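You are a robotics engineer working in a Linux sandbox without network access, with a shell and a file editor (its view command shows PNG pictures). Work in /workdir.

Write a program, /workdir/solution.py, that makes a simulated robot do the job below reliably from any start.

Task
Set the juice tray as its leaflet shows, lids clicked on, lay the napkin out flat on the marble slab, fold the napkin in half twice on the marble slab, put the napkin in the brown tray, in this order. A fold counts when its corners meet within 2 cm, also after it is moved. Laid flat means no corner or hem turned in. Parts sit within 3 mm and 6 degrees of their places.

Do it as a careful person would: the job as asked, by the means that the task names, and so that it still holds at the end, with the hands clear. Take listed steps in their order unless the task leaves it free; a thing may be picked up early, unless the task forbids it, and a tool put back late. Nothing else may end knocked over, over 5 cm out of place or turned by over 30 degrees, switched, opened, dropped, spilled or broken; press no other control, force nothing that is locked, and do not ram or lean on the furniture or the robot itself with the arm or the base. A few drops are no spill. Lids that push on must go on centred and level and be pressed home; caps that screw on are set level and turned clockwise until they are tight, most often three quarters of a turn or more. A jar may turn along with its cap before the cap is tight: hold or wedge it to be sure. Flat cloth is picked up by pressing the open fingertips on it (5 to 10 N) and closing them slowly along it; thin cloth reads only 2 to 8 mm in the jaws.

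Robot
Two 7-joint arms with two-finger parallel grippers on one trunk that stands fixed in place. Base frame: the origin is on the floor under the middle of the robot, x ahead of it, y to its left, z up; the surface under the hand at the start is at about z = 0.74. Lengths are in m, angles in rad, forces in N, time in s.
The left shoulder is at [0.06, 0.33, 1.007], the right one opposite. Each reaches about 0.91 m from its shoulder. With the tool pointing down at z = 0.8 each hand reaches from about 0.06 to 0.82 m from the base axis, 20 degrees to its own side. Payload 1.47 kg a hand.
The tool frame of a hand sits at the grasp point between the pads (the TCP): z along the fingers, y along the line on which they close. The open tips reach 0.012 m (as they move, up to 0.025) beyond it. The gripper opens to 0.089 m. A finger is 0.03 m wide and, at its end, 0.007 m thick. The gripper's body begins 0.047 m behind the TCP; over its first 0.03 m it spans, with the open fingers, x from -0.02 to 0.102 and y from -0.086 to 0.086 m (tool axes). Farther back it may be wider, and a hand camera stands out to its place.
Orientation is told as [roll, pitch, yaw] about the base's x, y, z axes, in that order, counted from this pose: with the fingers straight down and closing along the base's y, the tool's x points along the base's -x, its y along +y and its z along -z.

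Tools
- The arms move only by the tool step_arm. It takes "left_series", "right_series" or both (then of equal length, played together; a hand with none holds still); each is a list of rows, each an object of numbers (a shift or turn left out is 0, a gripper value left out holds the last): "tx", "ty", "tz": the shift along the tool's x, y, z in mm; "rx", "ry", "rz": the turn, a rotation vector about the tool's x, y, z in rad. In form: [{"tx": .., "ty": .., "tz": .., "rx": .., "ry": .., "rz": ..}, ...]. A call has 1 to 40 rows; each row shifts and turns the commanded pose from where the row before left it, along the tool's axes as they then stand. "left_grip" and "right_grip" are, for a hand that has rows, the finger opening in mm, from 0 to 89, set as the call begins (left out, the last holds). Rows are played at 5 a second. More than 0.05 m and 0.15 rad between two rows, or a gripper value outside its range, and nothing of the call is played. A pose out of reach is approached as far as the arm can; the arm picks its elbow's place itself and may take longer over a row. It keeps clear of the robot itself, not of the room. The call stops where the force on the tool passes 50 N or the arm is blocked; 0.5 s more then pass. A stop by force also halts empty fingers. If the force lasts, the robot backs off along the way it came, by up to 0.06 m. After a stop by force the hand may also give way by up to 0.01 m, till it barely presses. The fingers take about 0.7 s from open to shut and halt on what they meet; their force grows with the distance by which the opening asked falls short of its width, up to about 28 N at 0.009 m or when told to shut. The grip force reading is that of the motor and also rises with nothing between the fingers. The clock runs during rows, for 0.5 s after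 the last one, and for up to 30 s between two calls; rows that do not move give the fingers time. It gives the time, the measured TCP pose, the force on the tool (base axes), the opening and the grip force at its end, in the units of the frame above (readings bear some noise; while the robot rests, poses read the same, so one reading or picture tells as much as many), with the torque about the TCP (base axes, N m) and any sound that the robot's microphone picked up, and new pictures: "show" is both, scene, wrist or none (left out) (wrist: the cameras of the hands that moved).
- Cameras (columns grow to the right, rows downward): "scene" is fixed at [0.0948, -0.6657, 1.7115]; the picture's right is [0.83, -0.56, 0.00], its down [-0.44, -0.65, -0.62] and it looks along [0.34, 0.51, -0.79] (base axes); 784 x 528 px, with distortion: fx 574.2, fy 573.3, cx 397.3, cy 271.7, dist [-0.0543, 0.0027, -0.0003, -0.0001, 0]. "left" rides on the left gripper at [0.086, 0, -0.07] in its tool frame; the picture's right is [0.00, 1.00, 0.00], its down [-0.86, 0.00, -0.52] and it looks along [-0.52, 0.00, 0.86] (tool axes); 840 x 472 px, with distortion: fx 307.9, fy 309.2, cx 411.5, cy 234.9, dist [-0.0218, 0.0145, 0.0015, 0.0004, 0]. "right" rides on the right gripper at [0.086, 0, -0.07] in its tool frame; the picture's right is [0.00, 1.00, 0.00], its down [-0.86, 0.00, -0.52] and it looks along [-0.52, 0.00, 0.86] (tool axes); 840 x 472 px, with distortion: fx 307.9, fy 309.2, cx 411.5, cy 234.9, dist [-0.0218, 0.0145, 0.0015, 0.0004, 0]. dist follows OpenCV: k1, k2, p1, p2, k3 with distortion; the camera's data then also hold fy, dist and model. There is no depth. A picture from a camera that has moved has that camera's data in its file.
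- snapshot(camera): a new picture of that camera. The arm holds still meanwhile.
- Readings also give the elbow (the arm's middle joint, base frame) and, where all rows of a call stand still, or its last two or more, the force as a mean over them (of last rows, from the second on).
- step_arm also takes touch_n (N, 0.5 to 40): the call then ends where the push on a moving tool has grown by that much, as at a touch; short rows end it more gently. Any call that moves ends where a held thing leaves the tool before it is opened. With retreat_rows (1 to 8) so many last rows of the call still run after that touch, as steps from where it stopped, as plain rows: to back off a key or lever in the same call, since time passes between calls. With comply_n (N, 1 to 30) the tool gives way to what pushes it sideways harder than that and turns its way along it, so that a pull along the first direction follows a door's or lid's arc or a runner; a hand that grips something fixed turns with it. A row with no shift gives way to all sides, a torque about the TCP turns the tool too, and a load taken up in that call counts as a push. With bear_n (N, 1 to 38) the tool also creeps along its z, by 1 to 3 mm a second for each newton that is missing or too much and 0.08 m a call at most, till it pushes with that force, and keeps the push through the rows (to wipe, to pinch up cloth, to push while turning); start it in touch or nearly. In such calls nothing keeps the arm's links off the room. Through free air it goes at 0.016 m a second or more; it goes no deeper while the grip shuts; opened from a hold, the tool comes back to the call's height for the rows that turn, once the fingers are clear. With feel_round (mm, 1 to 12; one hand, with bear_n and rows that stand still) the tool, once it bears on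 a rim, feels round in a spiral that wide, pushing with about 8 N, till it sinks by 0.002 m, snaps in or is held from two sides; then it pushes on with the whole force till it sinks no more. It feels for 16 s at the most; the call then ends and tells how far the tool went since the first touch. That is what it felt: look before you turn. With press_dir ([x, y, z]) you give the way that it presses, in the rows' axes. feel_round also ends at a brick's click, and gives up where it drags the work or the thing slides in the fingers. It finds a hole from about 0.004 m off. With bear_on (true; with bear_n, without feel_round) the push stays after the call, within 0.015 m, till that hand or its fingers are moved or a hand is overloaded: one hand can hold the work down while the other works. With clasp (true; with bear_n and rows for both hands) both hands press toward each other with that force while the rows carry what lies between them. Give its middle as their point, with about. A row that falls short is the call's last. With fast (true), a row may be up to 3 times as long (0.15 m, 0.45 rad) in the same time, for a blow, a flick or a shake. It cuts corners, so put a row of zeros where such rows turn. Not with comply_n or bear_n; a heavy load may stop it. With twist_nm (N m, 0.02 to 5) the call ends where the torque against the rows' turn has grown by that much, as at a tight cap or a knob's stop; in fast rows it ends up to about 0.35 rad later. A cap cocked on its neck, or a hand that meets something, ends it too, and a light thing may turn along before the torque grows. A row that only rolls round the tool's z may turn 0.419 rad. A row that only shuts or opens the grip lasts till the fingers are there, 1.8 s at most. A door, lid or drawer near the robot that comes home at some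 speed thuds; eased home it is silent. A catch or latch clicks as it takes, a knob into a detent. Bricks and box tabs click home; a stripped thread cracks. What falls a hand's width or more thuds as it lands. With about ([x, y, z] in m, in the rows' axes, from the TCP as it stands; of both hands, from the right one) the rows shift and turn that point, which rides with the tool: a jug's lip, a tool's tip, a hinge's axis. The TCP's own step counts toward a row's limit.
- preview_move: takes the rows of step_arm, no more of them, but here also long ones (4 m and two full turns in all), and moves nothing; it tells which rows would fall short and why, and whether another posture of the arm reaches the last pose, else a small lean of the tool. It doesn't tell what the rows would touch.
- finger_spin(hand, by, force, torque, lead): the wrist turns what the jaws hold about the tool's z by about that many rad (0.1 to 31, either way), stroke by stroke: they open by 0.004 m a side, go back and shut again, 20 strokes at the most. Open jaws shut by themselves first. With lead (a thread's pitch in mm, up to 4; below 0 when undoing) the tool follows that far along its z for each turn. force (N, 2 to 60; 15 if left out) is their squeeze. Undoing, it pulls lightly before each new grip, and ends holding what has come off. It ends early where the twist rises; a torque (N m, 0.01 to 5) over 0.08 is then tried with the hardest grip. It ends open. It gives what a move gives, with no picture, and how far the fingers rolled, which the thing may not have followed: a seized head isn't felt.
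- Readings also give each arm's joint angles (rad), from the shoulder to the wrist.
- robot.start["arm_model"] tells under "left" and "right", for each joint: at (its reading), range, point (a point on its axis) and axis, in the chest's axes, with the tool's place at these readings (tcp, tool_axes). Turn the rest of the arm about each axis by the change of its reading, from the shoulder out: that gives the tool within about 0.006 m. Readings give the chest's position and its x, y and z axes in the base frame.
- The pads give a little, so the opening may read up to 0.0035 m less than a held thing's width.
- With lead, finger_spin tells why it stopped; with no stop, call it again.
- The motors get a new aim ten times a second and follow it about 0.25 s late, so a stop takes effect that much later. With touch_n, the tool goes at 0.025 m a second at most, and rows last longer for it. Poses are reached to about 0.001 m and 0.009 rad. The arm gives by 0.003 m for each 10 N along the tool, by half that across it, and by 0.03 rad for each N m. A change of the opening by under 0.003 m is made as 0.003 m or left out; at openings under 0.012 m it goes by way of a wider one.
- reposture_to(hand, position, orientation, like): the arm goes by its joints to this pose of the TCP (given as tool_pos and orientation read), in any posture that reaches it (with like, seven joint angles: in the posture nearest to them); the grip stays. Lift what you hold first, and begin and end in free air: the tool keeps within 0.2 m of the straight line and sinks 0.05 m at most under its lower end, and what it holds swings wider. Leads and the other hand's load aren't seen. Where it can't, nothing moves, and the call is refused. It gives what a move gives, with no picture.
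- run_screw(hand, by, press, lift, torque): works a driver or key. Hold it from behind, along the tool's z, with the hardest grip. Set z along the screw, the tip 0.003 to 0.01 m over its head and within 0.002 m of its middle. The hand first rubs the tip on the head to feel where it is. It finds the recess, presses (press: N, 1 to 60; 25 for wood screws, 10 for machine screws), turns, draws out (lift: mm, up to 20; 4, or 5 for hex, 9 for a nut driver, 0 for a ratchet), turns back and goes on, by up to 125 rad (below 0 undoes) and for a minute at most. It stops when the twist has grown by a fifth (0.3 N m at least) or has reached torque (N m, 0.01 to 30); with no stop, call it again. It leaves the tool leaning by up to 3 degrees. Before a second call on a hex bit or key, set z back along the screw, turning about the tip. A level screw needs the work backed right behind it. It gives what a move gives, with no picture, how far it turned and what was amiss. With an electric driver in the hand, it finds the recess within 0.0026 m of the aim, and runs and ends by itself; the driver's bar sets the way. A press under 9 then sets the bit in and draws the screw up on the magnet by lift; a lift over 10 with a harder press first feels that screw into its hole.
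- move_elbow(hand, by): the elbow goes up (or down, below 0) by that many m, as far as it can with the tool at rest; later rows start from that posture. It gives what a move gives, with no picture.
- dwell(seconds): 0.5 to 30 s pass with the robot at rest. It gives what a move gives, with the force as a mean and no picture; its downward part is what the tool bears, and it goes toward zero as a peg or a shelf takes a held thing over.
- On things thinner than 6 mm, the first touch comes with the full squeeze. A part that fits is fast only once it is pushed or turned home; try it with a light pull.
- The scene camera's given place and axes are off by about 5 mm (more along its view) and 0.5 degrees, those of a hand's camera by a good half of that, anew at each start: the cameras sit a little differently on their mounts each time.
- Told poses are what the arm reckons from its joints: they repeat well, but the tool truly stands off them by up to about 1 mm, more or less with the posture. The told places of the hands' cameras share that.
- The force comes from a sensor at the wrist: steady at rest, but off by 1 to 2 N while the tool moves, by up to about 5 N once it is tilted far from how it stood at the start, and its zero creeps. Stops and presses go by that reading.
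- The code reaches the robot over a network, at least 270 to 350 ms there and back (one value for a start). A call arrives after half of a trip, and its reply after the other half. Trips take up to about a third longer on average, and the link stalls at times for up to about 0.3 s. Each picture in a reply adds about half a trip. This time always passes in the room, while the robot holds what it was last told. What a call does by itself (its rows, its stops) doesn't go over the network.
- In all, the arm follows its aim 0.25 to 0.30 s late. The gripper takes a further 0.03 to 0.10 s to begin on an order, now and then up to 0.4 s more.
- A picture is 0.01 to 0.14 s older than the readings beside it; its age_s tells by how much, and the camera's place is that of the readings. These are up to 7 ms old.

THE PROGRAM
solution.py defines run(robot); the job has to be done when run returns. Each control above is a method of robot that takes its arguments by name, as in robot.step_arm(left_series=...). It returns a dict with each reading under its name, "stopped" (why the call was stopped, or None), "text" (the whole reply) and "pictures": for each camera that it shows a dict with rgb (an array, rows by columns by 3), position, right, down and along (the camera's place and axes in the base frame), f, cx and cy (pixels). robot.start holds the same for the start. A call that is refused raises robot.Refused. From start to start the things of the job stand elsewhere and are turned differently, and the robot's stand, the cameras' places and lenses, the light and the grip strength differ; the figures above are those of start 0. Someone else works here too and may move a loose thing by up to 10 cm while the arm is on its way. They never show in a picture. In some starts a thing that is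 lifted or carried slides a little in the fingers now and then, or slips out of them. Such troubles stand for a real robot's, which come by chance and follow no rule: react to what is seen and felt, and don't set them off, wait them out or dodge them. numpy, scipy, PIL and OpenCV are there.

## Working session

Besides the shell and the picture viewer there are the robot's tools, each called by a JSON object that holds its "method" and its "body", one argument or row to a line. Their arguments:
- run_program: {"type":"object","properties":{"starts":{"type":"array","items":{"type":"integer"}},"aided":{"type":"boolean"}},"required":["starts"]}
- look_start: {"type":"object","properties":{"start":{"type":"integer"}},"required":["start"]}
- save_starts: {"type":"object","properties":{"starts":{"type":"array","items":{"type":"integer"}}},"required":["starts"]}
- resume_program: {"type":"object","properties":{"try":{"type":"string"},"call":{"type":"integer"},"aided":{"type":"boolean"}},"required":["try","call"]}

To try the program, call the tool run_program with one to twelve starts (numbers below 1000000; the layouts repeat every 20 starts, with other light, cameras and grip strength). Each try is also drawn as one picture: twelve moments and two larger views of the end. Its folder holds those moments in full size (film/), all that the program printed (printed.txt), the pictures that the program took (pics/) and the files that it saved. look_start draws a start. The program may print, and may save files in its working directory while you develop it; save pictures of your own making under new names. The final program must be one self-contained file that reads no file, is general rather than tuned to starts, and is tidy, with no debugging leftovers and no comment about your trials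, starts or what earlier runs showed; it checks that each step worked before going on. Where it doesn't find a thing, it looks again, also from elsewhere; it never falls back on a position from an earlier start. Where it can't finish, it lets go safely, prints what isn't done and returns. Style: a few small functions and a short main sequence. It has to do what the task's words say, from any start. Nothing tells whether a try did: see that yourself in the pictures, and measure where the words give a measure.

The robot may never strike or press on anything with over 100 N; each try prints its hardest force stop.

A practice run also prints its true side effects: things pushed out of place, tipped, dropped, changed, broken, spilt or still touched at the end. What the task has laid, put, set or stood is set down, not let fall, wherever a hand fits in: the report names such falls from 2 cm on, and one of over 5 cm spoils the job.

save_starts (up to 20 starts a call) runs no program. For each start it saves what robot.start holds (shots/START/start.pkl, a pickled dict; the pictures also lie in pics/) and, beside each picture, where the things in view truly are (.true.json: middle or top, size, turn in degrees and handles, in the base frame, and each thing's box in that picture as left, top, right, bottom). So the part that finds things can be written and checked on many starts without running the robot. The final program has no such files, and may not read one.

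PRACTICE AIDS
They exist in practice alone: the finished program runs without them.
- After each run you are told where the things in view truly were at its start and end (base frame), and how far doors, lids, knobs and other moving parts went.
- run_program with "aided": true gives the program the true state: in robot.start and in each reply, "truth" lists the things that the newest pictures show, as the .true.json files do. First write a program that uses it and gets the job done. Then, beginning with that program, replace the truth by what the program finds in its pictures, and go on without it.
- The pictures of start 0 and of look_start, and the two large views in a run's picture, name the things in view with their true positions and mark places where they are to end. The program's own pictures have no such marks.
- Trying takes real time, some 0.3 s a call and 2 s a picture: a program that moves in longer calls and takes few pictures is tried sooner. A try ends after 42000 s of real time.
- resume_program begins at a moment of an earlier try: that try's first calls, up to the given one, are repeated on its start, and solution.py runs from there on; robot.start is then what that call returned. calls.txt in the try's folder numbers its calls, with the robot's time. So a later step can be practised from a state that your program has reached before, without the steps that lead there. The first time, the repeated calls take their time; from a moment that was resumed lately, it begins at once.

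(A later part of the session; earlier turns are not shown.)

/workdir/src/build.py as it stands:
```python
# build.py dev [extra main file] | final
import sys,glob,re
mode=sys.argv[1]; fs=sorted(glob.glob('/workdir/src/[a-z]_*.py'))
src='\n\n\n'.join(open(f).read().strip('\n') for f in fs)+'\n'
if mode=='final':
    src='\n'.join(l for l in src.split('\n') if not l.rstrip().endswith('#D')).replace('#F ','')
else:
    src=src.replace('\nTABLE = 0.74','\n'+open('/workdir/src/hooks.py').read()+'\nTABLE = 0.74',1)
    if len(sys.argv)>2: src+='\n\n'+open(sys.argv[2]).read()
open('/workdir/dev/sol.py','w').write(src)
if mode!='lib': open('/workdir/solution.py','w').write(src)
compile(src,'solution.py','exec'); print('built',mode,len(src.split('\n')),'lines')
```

{"method": "run_program", "body": {
  "starts": [14,26,27,31],
  "aided": true
}}

```text
start 14: the program ran to its end; ended at 415 s after 186 calls; force stops 0; side effects: none; picture: runs/041_start14/film.png
truly, at the start (base frame, m): white spice shaker middle [0.311, -0.286, 0.767], turned 95.0 degrees; green juice cup middle [0.276, 0.044, 0.782], turned 133.0 degrees; steel straw middle [0.489, -0.339, 0.82], turned -71.0 degrees; orange juice cup middle [0.262, -0.05, 0.782], turned -130.0 degrees; steel straw middle [0.531, -0.325, 0.82], turned -71.0 degrees; green cup lid middle [0.217, -0.261, 0.754], turned -123.0 degrees; orange cup lid middle [0.267, -0.149, 0.754], turned -83.0 degrees; napkin middle [0.585, 0.291, 0.755], its own corners [[0.648, 0.351, 0.779], [0.697, 0.286, 0.741], [0.615, 0.174, 0.766], [0.469, 0.331, 0.741]], 41% lying open; marble slab top [0.365, 0.275, 0.74], turned -90.0 degrees; brown tray top [0.445, -0.035, 0.746], turned -90.0 degrees; leaflet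 middle [0.723, -0.054, 0.873], turned -81.0 degrees; steel straw holder middle [0.51, -0.332, 0.762], turned -71.0 degrees; brown tray middle [0.445, -0.09, 0.751], turned -90.0 degrees; red feed hopper middle [0.515, -0.425, 0.76], turned -90.0 degrees; green pusher middle [0.42, -0.41, 0.781], turned -90.0 degrees; green froth sieve middle [0.34, -0.405, 0.752], turned -90.0 degrees
truly, at the end (base frame, m): white spice shaker middle [0.445, -0.192, 0.773], turned 53.0 degrees; green juice cup middle [0.51, -0.194, 0.788], turned 90.0 degrees; steel straw middle [0.489, -0.339, 0.82], turned -71.0 degrees; orange juice cup middle [0.38, -0.194, 0.788], turned 172.0 degrees; steel straw middle [0.531, -0.325, 0.82], turned -71.0 degrees; green cup lid middle [0.217, -0.261, 0.754], turned -123.0 degrees; orange cup lid middle [0.38, -0.194, 0.839], turned 167.0 degrees; napkin middle [0.585, 0.291, 0.755], its own corners [[0.648, 0.351, 0.779], [0.697, 0.286, 0.741], [0.615, 0.174, 0.766], [0.469, 0.331, 0.741]], 41% lying open; marble slab top [0.365, 0.275, 0.74], turned -90.0 degrees; brown tray top [0.445, -0.036, 0.746], turned -90.0 degrees; brown tray middle [0.445, -0.091, 0.751], turned -90.0 degrees; steel straw holder middle [0.51, -0.332, 0.762], turned -71.0 degrees; black pulp beaker middle [0.255, -0.372, 0.767], turned -90.0 degrees; green pusher middle [0.42, -0.41, 0.781], turned -90.0 degrees; leaflet middle [0.723, -0.054, 0.873], turned -81.0 degrees; green froth sieve middle [0.34, -0.405, 0.752], turned -90.0 degrees

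start 26: the program ran to its end; ended at 347 s after 172 calls; force stops 0; side effects: none; picture: runs/041_start26/film.png
truly, at the start (base frame, m): white spice shaker middle [0.387, -0.349, 0.767], turned -137.0 degrees; green juice cup middle [0.298, 0.041, 0.783], turned 108.0 degrees; steel straw middle [0.494, -0.344, 0.82], turned -109.0 degrees; orange juice cup middle [0.289, -0.081, 0.782], turned -117.0 degrees; steel straw middle [0.536, -0.358, 0.82], turned -109.0 degrees; green cup lid middle [0.294, -0.329, 0.754], turned -140.0 degrees; orange cup lid middle [0.327, -0.218, 0.754], turned 178.0 degrees; napkin middle [0.586, 0.253, 0.759], its own corners [[0.686, 0.294, 0.741], [0.66, 0.211, 0.741], [0.531, 0.123, 0.742], [0.516, 0.345, 0.741]], 35% lying open; marble slab top [0.415, 0.225, 0.74], turned -90.0 degrees; brown tray top [0.495, -0.085, 0.746], turned -90.0 degrees; clear juicing bowl middle [0.33, -0.65, 0.767], turned -90.0 degrees; clear shot beaker middle [0.305, -0.507, 0.767], turned -90.0 degrees; orange shaft seal middle [0.405, -0.535, 0.746], turned -90.0 degrees; white wiper cage middle [0.32, -0.805, 0.771], turned -70.0 degrees; red juicer base middle [0.515, -0.685, 0.805], turned -90.0 degrees; green froth sieve middle [0.39, -0.455, 0.752], turned -90.0 degrees
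truly, at the end (base frame, m): white spice shaker middle [0.494, -0.242, 0.773], turned 148.0 degrees; green juice cup middle [0.562, -0.243, 0.788], turned 64.0 degrees; steel straw middle [0.494, -0.344, 0.82], turned -109.0 degrees; orange juice cup middle [0.43, -0.243, 0.788], turned -93.0 degrees; steel straw middle [0.536, -0.358, 0.82], turned -109.0 degrees; green cup lid middle [0.565, -0.245, 0.843], turned -62.0 degrees; orange cup lid middle [0.43, -0.243, 0.839], turned 64.0 degrees; napkin middle [0.586, 0.253, 0.759], its own corners [[0.686, 0.294, 0.741], [0.66, 0.211, 0.741], [0.531, 0.123, 0.742], [0.516, 0.345, 0.741]], 35% lying open; marble slab top [0.415, 0.225, 0.74], turned -90.0 degrees; brown tray top [0.495, -0.085, 0.746], turned -90.0 degrees; steel straw holder middle [0.515, -0.351, 0.762], turned -109.0 degrees; brown tray middle [0.495, -0.14, 0.751], turned -90.0 degrees; leaflet middle [0.763, -0.162, 0.873], turned -101.0 degrees; green pusher middle [0.47, -0.46, 0.781], turned -90.0 degrees; red feed hopper middle [0.565, -0.475, 0.76], turned -90.0 degrees; green froth sieve middle [0.39, -0.455, 0.752], turned -90.0 degrees

start 27: the program ran to its end; ended at 337 s after 182 calls; force stops 0; side effects: none; picture: runs/041_start27/film.png
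truly, at the start (base frame, m): white spice shaker middle [0.487, -0.423, 0.767], turned 169.0 degrees; green juice cup middle [0.209, -0.042, 0.782], turned 42.0 degrees; steel straw middle [0.387, -0.398, 0.82], turned -82.0 degrees; orange juice cup middle [0.252, -0.136, 0.782], turned -69.0 degrees; steel straw middle [0.431, -0.392, 0.82], turned -82.0 degrees; green cup lid middle [0.287, -0.329, 0.754], turned -74.0 degrees; orange cup lid middle [0.235, -0.245, 0.754], turned -88.0 degrees; napkin middle [0.519, 0.201, 0.755], its own corners [[0.593, 0.254, 0.757], [0.625, 0.206, 0.741], [0.556, 0.066, 0.747], [0.391, 0.229, 0.741]], 41% lying open; marble slab top [0.365, 0.175, 0.74], turned -90.0 degrees; brown tray top [0.445, -0.135, 0.746], turned -90.0 degrees; brown tray middle [0.445, -0.19, 0.751], turned -90.0 degrees; steel straw holder middle [0.409, -0.395, 0.762], turned -82.0 degrees; green pusher middle [0.42, -0.51, 0.781], turned -90.0 degrees; black pulp beaker middle [0.255, -0.472, 0.767], turned -90.0 degrees; green froth sieve middle [0.34, -0.505, 0.752], turned -90.0 degrees; leaflet middle [0.707, -0.221, 0.873], turned -83.0 degrees
truly, at the end (base frame, m): white spice shaker middle [0.443, -0.293, 0.773], turned -113.0 degrees; green juice cup middle [0.509, -0.293, 0.788], turned -13.0 degrees; steel straw middle [0.508, -0.292, 0.823], turned -66.0 degrees; orange juice cup middle [0.377, -0.293, 0.788], turned -59.0 degrees; steel straw middle [0.377, -0.294, 0.823], turned -89.0 degrees; green cup lid middle [0.509, -0.293, 0.839], turned -74.0 degrees; orange cup lid middle [0.377, -0.293, 0.839], turned -105.0 degrees; napkin middle [0.519, 0.201, 0.755], its own corners [[0.593, 0.254, 0.757], [0.625, 0.206, 0.741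], [0.556, 0.066, 0.747], [0.391, 0.229, 0.741]], 41% lying open; marble slab top [0.365, 0.175, 0.74], turned -90.0 degrees; brown tray top [0.445, -0.136, 0.746], turned -90.0 degrees; green pusher middle [0.42, -0.51, 0.781], turned -90.0 degrees; green froth sieve middle [0.34, -0.505, 0.752], turned -90.0 degrees; clear shot beaker middle [0.255, -0.557, 0.767], turned -90.0 degrees; black pulp beaker middle [0.255, -0.472, 0.767], turned -90.0 degrees; orange shaft seal middle [0.355, -0.585, 0.746], turned -90.0 degrees; steel straw holder middle [0.409, -0.395, 0.762], turned -82.0 degrees

start 31: the program ran to its end; ended at 403 s after 171 calls; force stops 0; side effects: jt straw0 is still touched; picture: runs/041_start31/film.png
truly, at the start (base frame, m): white spice shaker middle [0.728, -0.39, 0.767], turned -52.0 degrees; green juice cup middle [0.361, -0.05, 0.782], turned -85.0 degrees; steel straw middle [0.497, -0.417, 0.82], turned -94.0 degrees; orange juice cup middle [0.378, -0.154, 0.782], turned 97.0 degrees; steel straw middle [0.541, -0.419, 0.82], turned -94.0 degrees; green cup lid middle [0.378, -0.333, 0.754], turned 15.0 degrees; orange cup lid middle [0.353, -0.236, 0.754], turned 167.0 degrees; napkin middle [0.641, 0.227, 0.759], its own corners [[0.735, 0.262, 0.742], [0.711, 0.163, 0.741], [0.564, 0.111, 0.784], [0.581, 0.319, 0.741]], 38% lying open; marble slab top [0.465, 0.175, 0.74], turned -90.0 degrees; brown tray top [0.545, -0.135, 0.746], turned -90.0 degrees; brown tray middle [0.545, -0.19, 0.751], turned -90.0 degrees; steel straw holder middle [0.519, -0.418, 0.762], turned -94.0 degrees; black pulp beaker middle [0.355, -0.472, 0.767], turned -90.0 degrees; green froth sieve middle [0.44, -0.505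, 0.752], turned -90.0 degrees; green pusher middle [0.52, -0.51, 0.781], turned -90.0 degrees; clear shot beaker middle [0.355, -0.557, 0.767], turned -90.0 degrees
truly, at the end (base frame, m): white spice shaker middle [0.532, -0.287, 0.783], turned 85.0 degrees; green juice cup middle [0.611, -0.291, 0.788], turned -123.0 degrees; steel straw middle [0.481, -0.288, 0.926], turned -74.0 degrees; orange juice cup middle [0.48, -0.292, 0.788], turned 41.0 degrees; steel straw middle [0.541, -0.419, 0.82], turned -94.0 degrees; green cup lid middle [0.611, -0.291, 0.839], turned 164.0 degrees; orange cup lid middle [0.48, -0.292, 0.839], turned 66.0 degrees; napkin middle [0.641, 0.227, 0.759], its own corners [[0.735, 0.262, 0.742], [0.711, 0.163, 0.741], [0.564, 0.111, 0.784], [0.581, 0.319, 0.741]], 38% lying open; marble slab top [0.465, 0.175, 0.74], turned -90.0 degrees; brown tray top [0.545, -0.135, 0.746], turned -90.0 degrees; brown tray middle [0.545, -0.19, 0.751], turned -90.0 degrees; steel straw holder middle [0.519, -0.418, 0.762], turned -94.0 degrees; green pusher middle [0.52, -0.51, 0.781], turned -90.0 degrees; black pulp beaker middle [0.355, -0.472, 0.767], turned -90.0 degrees; green froth sieve middle [0.44, -0.505, 0.752], turned -90.0 degrees; red feed hopper middle [0.615, -0.525, 0.76], turned -90.0 degrees
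```

```bash
cd /workdir; ls; wc -l src/*.py dev/*.py; cat build.py; cat src/hooks.py src/z_main.py
```

```text
dev
pics
runs
shots
solution.py
src
start0
   197 src/a_core.py
   181 src/b_see.py
    12 src/build.py
   276 src/c_tray.py
    63 src/hooks.py
     6 src/z_main.py
   126 dev/asm.py
    43 dev/calib.py
   142 dev/cl.py
   191 dev/core.py
    26 dev/data.py
    43 dev/dbg.py
    59 dev/edge.py
    20 dev/geo.py
    20 dev/kin.py
     8 dev/layouts.py
    84 dev/lib.py
    13 dev/mont.py
    18 dev/o1.py
    17 dev/o2.py
     8 dev/orth.py
    16 dev/ortho.py
     9 dev/pics.py
     9 dev/pv.py
    15 dev/s1.py
    24 dev/s2.py
    26 dev/s3.py
    23 dev/s4.py
    33 dev/s5.py
    20 dev/s6.py
    16 dev/s7.py
     6 dev/s8.py
   741 dev/sol.py
    14 dev/t1.py
    17 dev/tcal.py
     9 dev/x_off.py
  2531 total
# dev hooks, pasted before the sources in a dev build
import sys; sys.path.insert(0,'/workdir/dev')
import time, os, pickle, builtins, traceback
np.set_printoptions(precision=3,suppress=True,linewidth=200,legacy='1.25')
_log=None
def log(*a):
    global _log
    if _log is None: _log=open('log.txt','a',buffering=1)
    builtins.print(*a,file=_log)
def mm(v,d=0):
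    if v is None: return 'None'
    v=np.round(np.array(v,float)*1000,d)
    return str((v.astype(int) if d==0 else v).tolist()).replace(' ','')
def variant(t):
    k=0
    while True:
        try: os.mkdir(f'/tmp/var_{t}_{k}'); log('VARIANT',k); return k
        except FileExistsError: k+=1
SPY=None
class Spy:
    def __init__(s,robot):
        s.r=robot; s.start=robot.start; s.Refused=robot.Refused; s.n=0; s.t0=time.time(); s.truth={}; s.keep(robot.start); s.tag=''; s.np=0; s.all=open('calls.log','a',buffering=1)
    def keep(s,st):
        if st.get('truth'):
            for n in {t['name'] for t in st['truth']}: s.truth[n]=[t for t in st['truth'] if t['name']==n]
    def __getattr__(s,name):
        f=getattr(s.r,name)
        def call(**kw):
            try: st=f(**kw)
            except s.Refused as e: log('REFUSED',name,str(e)[:200]); raise
            s.n+=1; s.keep(st)
            if name=='snapshot':
                s.np+=1; p=st['pictures'][kw['camera']]; fn=f"p{s.np:03d}_{kw['camera'][0]}_{s.tag}"
                pickle.dump({**p,'rgb':cv2.imencode('.jpg',p['rgb'][...,::-1],[1,97])[1],'truth':st.get('truth')},open(fn+'.pkl','wb'))
                builtins.print(f'[{s.n}] pic',fn,file=s.all)
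            elif 'time' in st:
                hs=[h for h in ('left','right') if h+'_series' in kw or kw.get('hand')==h]
                o=f"[{s.n}] t={st['time']:.0f} "+(name+' ' if name!='step_arm' else '')+' '.join(f"{k}={v}" for k,v in kw.items() if not k.endswith('_series') and not k.endswith('_grip') and k not in('like','position','orientation','hand'))
                for h in hs:
                    j=st[h+'_joint angles']
                    o+=f" |{h[0]} {mm(st[h+'_tool_pos'])} F{np.round(st[h+'_force'],1).tolist()} w{st[h+'_grip_width']*1000:.1f} g{st[h+'_grasp_force']:.0f}"+(f" FLIP{np.round(j,1).tolist()}" if j[5]<0.1 or abs(j[4])>1.5 or abs(j[2])>2.5 else '')
                ex={k:v for k,v in st.items() if k not in ('text','truth','pictures','time','stopped') and not k.startswith(('left_','right_','chest','left joints','right joints','stopped in'))}
                o+=f" {(st['stopped'] or '')[:130]} {str(ex)[:160] if ex else ''} W{time.time()-s.t0:.0f}"
                builtins.print(o,file=s.all)
                if (ex and ex!={'heard':'snap'}) or (st['stopped'] and 'touch_n' not in kw) or 'FLIP' in o: log(o)
            return st
        return call
def spy_on(robot):
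    global SPY
    SPY=Spy(robot); return SPY
def tag(t):
    if SPY: SPY.tag=t.replace(' ','')
_N={'shaker':'white spice shaker','orange cup':'orange juice cup','green cup':'green juice cup','orange lid':'orange cup lid','green lid':'green cup lid','first straw':'steel straw','second straw':'steel straw','beaker':'black pulp beaker','pusher':'green pusher'}
def _t(name,near):
    ts=SPY.truth.get(_N.get(name,name),[]) if SPY else []
    if not ts: return None
    return ts[0] if near is None else min(ts,key=lambda t:np.linalg.norm(np.array(t['centre'][:2])-near[:2]))
def err(name,base):
    t=_t(name,base); return '' if t is None or base is None else 'err'+mm(base[:2]-t['centre'][:2])
def truth(name,near=None):
    t=_t(name,near); return '' if t is None else f"true{mm(t.get('centre',t.get('top')))} t{t.get('tilt','')}"
OFFSET={}
def offset(name): return OFFSET.pop(name,0)
def run(robot):
    robot = spy_on(robot)  #D
    rig = Rig(robot)
    scene = Scene(rig, find_slab(rig))
    log('SLAB', mm(scene.slab), truth('marble slab'))  #D
    set_tray(scene)cat: build.py: No such file or directory
```

```bash
cd /workdir; cat src/a_core.py
```

```text
"""Sets the juice tray, then lays the napkin flat, folds it twice and puts it in the tray."""
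from dataclasses import dataclass
from functools import cached_property

import cv2
import numpy as np
from scipy import ndimage
from scipy.optimize import least_squares
from scipy.spatial.transform import Rotation

TABLE = 0.74
TIP = 0.025                       # nearly shut fingertips beyond the TCP
OPEN = 0.089
SHOULDER = {"left": np.array([0.06, 0.33]), "right": np.array([0.06, -0.33])}
FINGERS_DOWN = np.diag([-1.0, 1.0, -1.0])
UP = np.array([0.0, 0.0, 1.0])


class Trouble(Exception):
    """A step that could not be done."""


class Slipped(Exception):
    """The fingers have lost what they should hold."""


# ---------------------------------------------------------------- geometry

def vec(*values):
    return np.array(values, float)


def at(xy, z):
    return vec(xy[0], xy[1], z)


def unit(v):
    return v / (np.linalg.norm(v, axis=-1, keepdims=True) + 1e-12)


def apart(a, b):
    return np.linalg.norm((a - b)[..., :2], axis=-1)


def heading(v):
    return np.arctan2(v[1], v[0])


def towards(angle):
    return vec(np.cos(angle), np.sin(angle))


def turned(rotvec):
    return Rotation.from_rotvec(rotvec).as_matrix()


def turn_between(first, second):
    return Rotation.from_matrix(first.T @ second).as_rotvec()


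def frame(yaw, lean=(0, 0)):
    """Tool axes for a yaw, with the fingers leaning along the level vector lean (rad)."""
    return turned([lean[1], -lean[0], 0]) @ turned(yaw * UP) @ FINGERS_DOWN


def yaw_and_lean(axes):
    lean = unit(axes[:2, 2]) * np.arctan2(np.linalg.norm(axes[:2, 2]), -axes[2, 2])
    return heading(-(turned([-lean[1], lean[0], 0]) @ axes)[:, 0]), lean


def bearing(hand, position):
    return heading(position[:2] - SHOULDER[hand])


def wrist_turn(hand, position, yaw):
    """The yaw counted from the arm's own direction; the wrist cannot pass through 0."""
    return (yaw - bearing(hand, position)) % (2 * np.pi)


def tipped(tip, axes):
    """The pose that puts the fingertips at tip."""
    return tip - TIP * axes[:, 2], axes


def reaching(hand, tip, yaw, lean=(0, 0)):
    """The pose that puts the fingertips at tip, leaning out or in as far as the arm needs."""
    out = unit(tip[:2] - SHOULDER[hand])
    for extra in sorted(np.arange(-0.5, 1.0, 0.025), key=abs):
        axes = frame(yaw, np.array(lean) + extra * out)
        wrist = tip - 0.289 * axes[:, 2] - at(SHOULDER[hand], 1.007)
        if np.linalg.norm(wrist) < 0.69 and np.linalg.norm(wrist[:2]) > 0.232:
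            break
    return tipped(tip, axes)


def lattice(low, high, step, z):
    """Points of a level rectangle; rows run along x and columns along y."""
    x, y = np.meshgrid(np.arange(low[0], high[0], step), np.arange(low[1], high[1], step), indexing="ij")
    return np.stack([x, y, np.full_like(x, z)], -1)


def lookup(points, pixels):
    """The points of a lattice at pixels (column, row) of a picture drawn on it."""
    return points[0, 0] + np.asarray(pixels, float) @ (np.array([points[0, 1], points[1, 0]]) - points[0, 0])


# ---------------------------------------------------------------- the robot

class Rig:
    """Keeps the commanded pose and the camera correction of both hands."""

    def __init__(self, robot):
        self.robot, self.state, self.snaps = robot, robot.start, 0
        self.aim = {hand: self.pose(hand) for hand in SHOULDER}
        self.fix = {hand: np.zeros(6) for hand in SHOULDER}

    def pose(self, hand):
        axes = Rotation.from_euler("xyz", self.state[hand + "_orientation"]).as_matrix() @ FINGERS_DOWN
        return np.array(self.state[hand + "_tool_pos"]), axes

    def width(self, hand):
        return self.state[hand + "_grip_width"]

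    def force(self, hand):
        return np.array(self.state[hand + "_force"])

    def rows(self, paths, step):
        """Cuts the hands' ways into rows of equal number."""
        rows = {hand: [] for hand in paths}
        now = {hand: self.aim[hand] for hand in paths}
        for goals in zip(*paths.values()):
            legs = {hand: (position - now[hand][0], turn_between(now[hand][1], axes))
                    for hand, (position, axes) in zip(paths, goals)}
            count = 1 + int(max(max(np.linalg.norm(shift) / step, np.linalg.norm(turn) / 0.14)
                                for shift, turn in legs.values()))
            for hand, (shift, turn) in legs.items():
                for i in range(count):
                    values = np.r_[1000 * shift @ now[hand][1] @ turned(turn * i / count), turn] / count
                    rows[hand].append(dict(zip(("tx", "ty", "tz", "rx", "ry", "rz"), values.tolist())))
            now = dict(zip(paths, goals))
        return rows

    def move(self, paths, grip=None, step=0.045, hold=0, **options):
        """Leads hands through lists of (position, axes); tells whether they got to the end."""
        rows = {hand: series + [{"tx": 0.0}] * hold for hand, series in self.rows(paths, step).items()}
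        grips = {} if grip is None else {hand + "_grip": 1000 * float(min(grip, OPEN)) for hand in paths}
        for first in range(0, len(next(iter(rows.values()))), 40):
            series = {hand + "_series": rows[hand][first:first + 40] for hand in paths}
            self.state = self.robot.step_arm(**series, **grips, **options)
            self.snaps += "snap" in str(self.state.get("heard"))
            cut = self.state["stopped"] or any("out of reach" in key for key in self.state)
            if cut:
                break
        for hand, path in paths.items():
            self.track(hand, *path[-1], cut, "bear_n" in options)
        return not cut

    def track(self, hand, position, axes, cut, crept):
        """Draws the aim toward the readings: wholly after a stop, gently in free air, not under load."""
        shift, turn = self.pose(hand)[0] - position, turn_between(axes, self.pose(hand)[1])
        free = np.linalg.norm(self.force(hand)) < 4
        follow = 1 if cut or crept or free and np.linalg.norm(shift) > 0.003 else 0.3 * free
        swing = 1 if cut or free and np.linalg.norm(turn) > 0.02 else 0.3 * free
        self.aim[hand] = position + follow * shift, axes @ turned(swing * turn)

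    def shift(self, hands, by=(0, 0, 0), **options):
        return self.move({hand: [(self.aim[hand][0] + by, self.aim[hand][1])] for hand in hands}, **options)

    def rise(self, hand, z, **options):
        return self.shift([hand], max(z - self.aim[hand][0][2], 0) * UP, **options)

    def go(self, hand, pose, **options):
        """Goes straight to a pose, turning the wrist the way round that its joint allows."""
        ends = []
        for position, axes in (self.aim[hand], pose):
            yaw, lean = yaw_and_lean(axes)
            ends.append(np.r_[position, wrist_turn(hand, position, yaw), lean])
        way = [(p[:3], frame(bearing(hand, p) + p[3], p[4:])) for p in np.linspace(*ends, 5)[1:]]
        return self.move({hand: way}, **options)

    def reposture(self, hand, position, turn):
        """Goes by the joints to an upright pose, with the elbow up and the wrist not flipped."""
        yaw = heading(towards(bearing(hand, position) + turn))
        side, out = np.sign(SHOULDER[hand][1]), 3.5 * (apart(position[:2], SHOULDER[hand]) - 0.47)
        like = vec(-side * bearing(hand, position), out, 0, 1.9 - out, 0, 1.25, side * (turn - np.pi))
        self.state = self.robot.reposture_to(hand=hand, position=position.tolist(),
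                                             orientation=[0, 0, float(yaw)], like=like.tolist())
        self.aim[hand] = position, frame(yaw)

    def park(self, hand):
        self.rise(hand, 0.98)
        self.reposture(hand, at(SHOULDER[hand] * (1, 1.6) + (0.27, 0), 1.02), np.pi)

    def look(self, hand, pose=None):
        if pose is not None:
            self.go(hand, pose)
        return View(self.robot.snapshot(camera=hand)["pictures"][hand], self.fix[hand])
```

```bash
cd /workdir; cat src/b_see.py
```

```text
# ---------------------------------------------------------------- seeing

class View:
    """A hand camera's picture, with its told pose corrected by fix (shift, rotation vector)."""

    def __init__(self, picture, fix):
        told = np.array([picture["right"], picture["down"], picture["along"]]).T
        self.picture, self.rgb = picture, picture["rgb"]
        self.origin = np.array(picture["position"]) + told @ fix[:3]
        self.axes = told @ turned(fix[3:])
        self.lens = np.array([[picture["f"], 0, picture["cx"]], [0, picture["fy"], picture["cy"]], [0, 0, 1]])
        self.dist = np.array(picture["dist"], float)

    def pixels(self, points):
        x, y, depth = np.moveaxis((points - self.origin) @ self.axes, -1, 0).astype(np.float32)
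        x, y = x / np.maximum(depth, 1e-3), y / np.maximum(depth, 1e-3)
        k1, k2, p1, p2, k3 = self.dist.tolist()
        (fx, _, cx), (_, fy, cy) = self.lens[:2].tolist()
        r2 = np.minimum(x * x + y * y, 4)
        gain = 1 + r2 * (k1 + r2 * (k2 + r2 * k3)) + 2 * p1 * y + 2 * p2 * x
        return np.stack([(x * gain + p2 * r2) * fx + cx, (y * gain + p1 * r2) * fy + cy], -1)

    def shows(self, pixels, rows=1.0):
        height, width = self.rgb.shape[:2]
        return ((pixels > 2) & (pixels < (width - 3, rows * height - 3))).all(-1)

    def on_table(self, pixels):
        flat = cv2.undistortPoints(np.array(pixels, float).reshape(-1, 1, 2), self.lens, self.dist)[:, 0]
        rays = np.c_[flat, np.ones(len(flat))] @ self.axes.T
        return self.origin[:2] + rays[:, :2] * ((TABLE - self.origin[2]) / rays[:, 2:])

    def colours(self, points):
        """The colours at a table of points, and which of them lie in the picture above the fingers."""
        pixels = self.pixels(points)
        return cv2.remap(self.rgb, pixels, None, cv2.INTER_LINEAR) + 1.0, self.shows(pixels, 0.6)

    @cached_property
    def edges(self):
        """For each pixel, how clear an edge lies there, as a vector at twice the angle of its normal."""
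        smooth = cv2.GaussianBlur(np.log(self.rgb.astype(np.float32) + 25), (0, 0), 0.8)
        gx, gy = (cv2.Sobel(smooth, -1, *order, scale=0.125) for order in ((1, 0), (0, 1)))
        energy = (gx * gx + gy * gy).sum(-1)
        doubled = np.dstack([(gx * gx - gy * gy).sum(-1), 2 * (gx * gy).sum(-1)])
        return doubled / (0.6 * energy + 1.2 * cv2.GaussianBlur(energy, (0, 0), 3) + 4e-4)[..., None]

    def posed(self, shape, bases, axis=UP, front=None):
        """A shape's strokes at each of the bases; a round thing turns its front to the camera."""
        side = unit(np.cross(axis, self.origin - bases if front is None else front))
        frames = np.stack(np.broadcast_arrays(np.cross(side, axis), side, axis), -2)
        return (shape.reshape(-1, 3) @ frames + bases[:, None]).reshape(len(bases), -1, 2, 3)

    def match(self, shape, bases, **pose):
        """For each base, how well the picture's edges follow the shape, and how much of it is in view."""
        ends = self.pixels(self.posed(shape, bases, **pose))
        middle, run = (ends[:, :, 0] + ends[:, :, 1]) / 2, ends[:, :, 1] - ends[:, :, 0]
        edge, x, y = cv2.remap(self.edges, middle, None, cv2.INTER_LINEAR), run[..., 0], run[..., 1]
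        along = (edge[..., 0] * (y * y - x * x) - edge[..., 1] * 2 * x * y) / (x * x + y * y + 1e-6)
        return along.mean(1), self.shows(middle).mean(1)


def line(start, end, count):
    """Short strokes, as pairs of points, spread from start to end."""
    knots = np.linspace(start, end, count + 1)
    return np.stack([0.6 * knots[:-1] + 0.4 * knots[1:], 0.4 * knots[:-1] + 0.6 * knots[1:]], 1)


def wound(strokes):
    """Strokes in m from strokes given as radius (mm), height (mm) and angle from the front."""
    radius, height, angle = np.moveaxis(strokes, -1, 0)
    return np.stack([radius * np.cos(angle), radius * np.sin(angle), height], -1) / 1000


def circle(radius, height, count, span=np.pi):
    return wound(line((radius, height, -span), (radius, height, span), count))


def arc(radius, height, count):
    return circle(radius, height, count, 1.25)


def flanks(low, high, count):
    return np.concatenate([wound(line((*low, angle), (*high, angle), count)) for angle in (-1.45, 1.45)])


def scan(views, shape, points, **pose):
    """The points of a lattice where a shape fits the views best, each with its score, the best first."""
    total = seen = 0
    for view in views:
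        fit, shown = np.array([view.match(shape, row, **pose) for row in points]).swapaxes(0, 1)
        total, seen = total + ndimage.maximum_filter(fit, 3), seen + shown
    total = ndimage.gaussian_filter(total / np.maximum(seen, min(len(views), 2)), 0.6)
    peaks = total == ndimage.maximum_filter(total, 15)
    return sorted(zip(total[peaks], points[peaks]), key=lambda peak: -peak[0])[:8]


def refine(views, shape, base, reach, **pose):
    """The best fit of a shape within reach of base, and its score."""
    for half, step in ((reach, 0.0007), (0.001, 0.0002)):
        points = lattice(base - half, base + half, step, base[2]).reshape(-1, 3)
        fit, seen = np.sum([view.match(shape, points, **pose) for view in views], 0)
        scores = fit / np.maximum(seen, 1)
        base = points[scores.argmax()]
    return base, scores.max()


def veins(view, points):
    """The marble's pattern seen from straight above, and where it is seen."""
    top, seen = view.colours(points)
    steep = apart(points, view.origin) < 1.15 * (view.origin[2] - TABLE)
    pale = (top.min(-1) > 0.72 * top.max(-1)) & (top.mean(-1) > 50) & seen & steep
    grey = np.log(top.mean(-1))
    pattern = cv2.GaussianBlur(grey, (0, 0), 1.3) - cv2.GaussianBlur(grey, (0, 0), 6)
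    return np.clip(128 + 900 * pattern, 0, 255).astype(np.uint8), ndimage.binary_erosion(pale, iterations=14)


def same_spots(views, points):
    """Spots of the marble that two views share: the views' numbers and the pixels in each."""
    maps = [veins(view, points) for view in views]
    for i, j in zip(*np.triu_indices(len(views), 1)):
        (first, seen), (second, also) = maps[i], maps[j]
        spots = cv2.goodFeaturesToTrack(first, 120, 0.03, 9, mask=(seen & also).astype(np.uint8), blockSize=11)
        if spots is not None:
            found = cv2.calcOpticalFlowPyrLK(first, second, spots, None, winSize=(31, 31), maxLevel=2)[0]
            back = cv2.calcOpticalFlowPyrLK(second, first, found, None, winSize=(31, 31), maxLevel=2)[0]
            good = np.linalg.norm(back - spots, axis=-1) < 0.5
            if good.any():
                yield i, j, views[i].pixels(lookup(points, spots[good])), views[j].pixels(lookup(points, found[good]))


def fit_mount(pictures, centre):
    """The correction of a camera's mount that makes its pictures of the marble agree."""
    def misfit(fix, pairs):
        views = [View(picture, fix) for picture in pictures]
        gaps = [(views[i].on_table(a) - views[j].on_table(b)).ravel() for i, j, a, b in pairs]
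        return 1000 * np.concatenate(gaps + [fix * np.repeat([0.08, 0.05], 3)] * 100)

    fix, points = np.zeros(6), lattice(centre - 0.22, centre + 0.22, 0.001, TABLE)
    for _ in range(3):
        pairs = list(same_spots([View(picture, fix) for picture in pictures], points))
        fix = least_squares(misfit, fix, args=(pairs,), loss="soft_l1", f_scale=0.4, x_scale=0.003).x
    log('   mount', mm(fix, 1), 'n', sum(len(p[2]) for p in pairs), 'res', round(np.median(np.abs(misfit(fix, pairs))), 2))  #D
    return fix


def calibrate(rig, hand, centre):
    """Corrects a hand's camera by turning it over the marble; gives the corrected views."""
    rig.reposture(hand, at(centre, 1.0), 2.1)
    rig.shift([hand], grip=OPEN)
    tag('marble')  #D
    pictures = [rig.look(hand, (at(centre, z), frame(bearing(hand, centre) + turn))).picture
                for z, turn in ((1.0, 2.1), (1.0, 4.2), (0.92, 5.2), (0.92, 3.1), (0.92, 1.0))]
    rig.fix[hand] = fit_mount(pictures, centre)
    rig.park(hand)
    return [View(picture, rig.fix[hand]) for picture in pictures]


def mosaic(views, points):
    """The median colour that the views show at the points of a lattice; grey where none shows them."""
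    colours, seen = (np.array(each) for each in zip(*[view.colours(points) for view in views]))
    return np.ma.median(np.ma.array(colours, mask=np.repeat(~seen[..., None], 3, -1)), 0).filled(np.nan)


def find_slab(rig):
    """Corrects both hand cameras and gives the middle of the marble: a pale square amid yellow wood."""
    for centre in (vec(0.42, 0.17), vec(0.38, 0.06), vec(0.34, 0.24)):
        views = calibrate(rig, "left", centre) + calibrate(rig, "right", centre)
        score, middle = pale_square(views, centre)
        log('   slab', round(score, 2), mm(middle))  #D
        if score > 0.3:
            return middle
    raise Trouble("the marble slab was not found")


def pale_square(views, centre):
    points = lattice(centre - 0.36, centre + 0.38, 0.002, TABLE)
    top = mosaic(views, points)
    pale = np.nan_to_num(np.clip((np.log(top[..., 2] / top[..., 0]) + 0.35) / 0.25, -1, 1))
    inside = np.maximum(*np.meshgrid(abs(np.arange(-90, 91)) - 82.5, abs(np.arange(-92, 93)) - 85, indexing="ij"))
    border = -np.sign(inside) * (abs(inside) < 7)
    fit = cv2.filter2D(pale, -1, border / abs(border).sum(), borderType=cv2.BORDER_CONSTANT)
    return fit.max(), points.reshape(-1, 3)[fit.argmax(), :2]
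```

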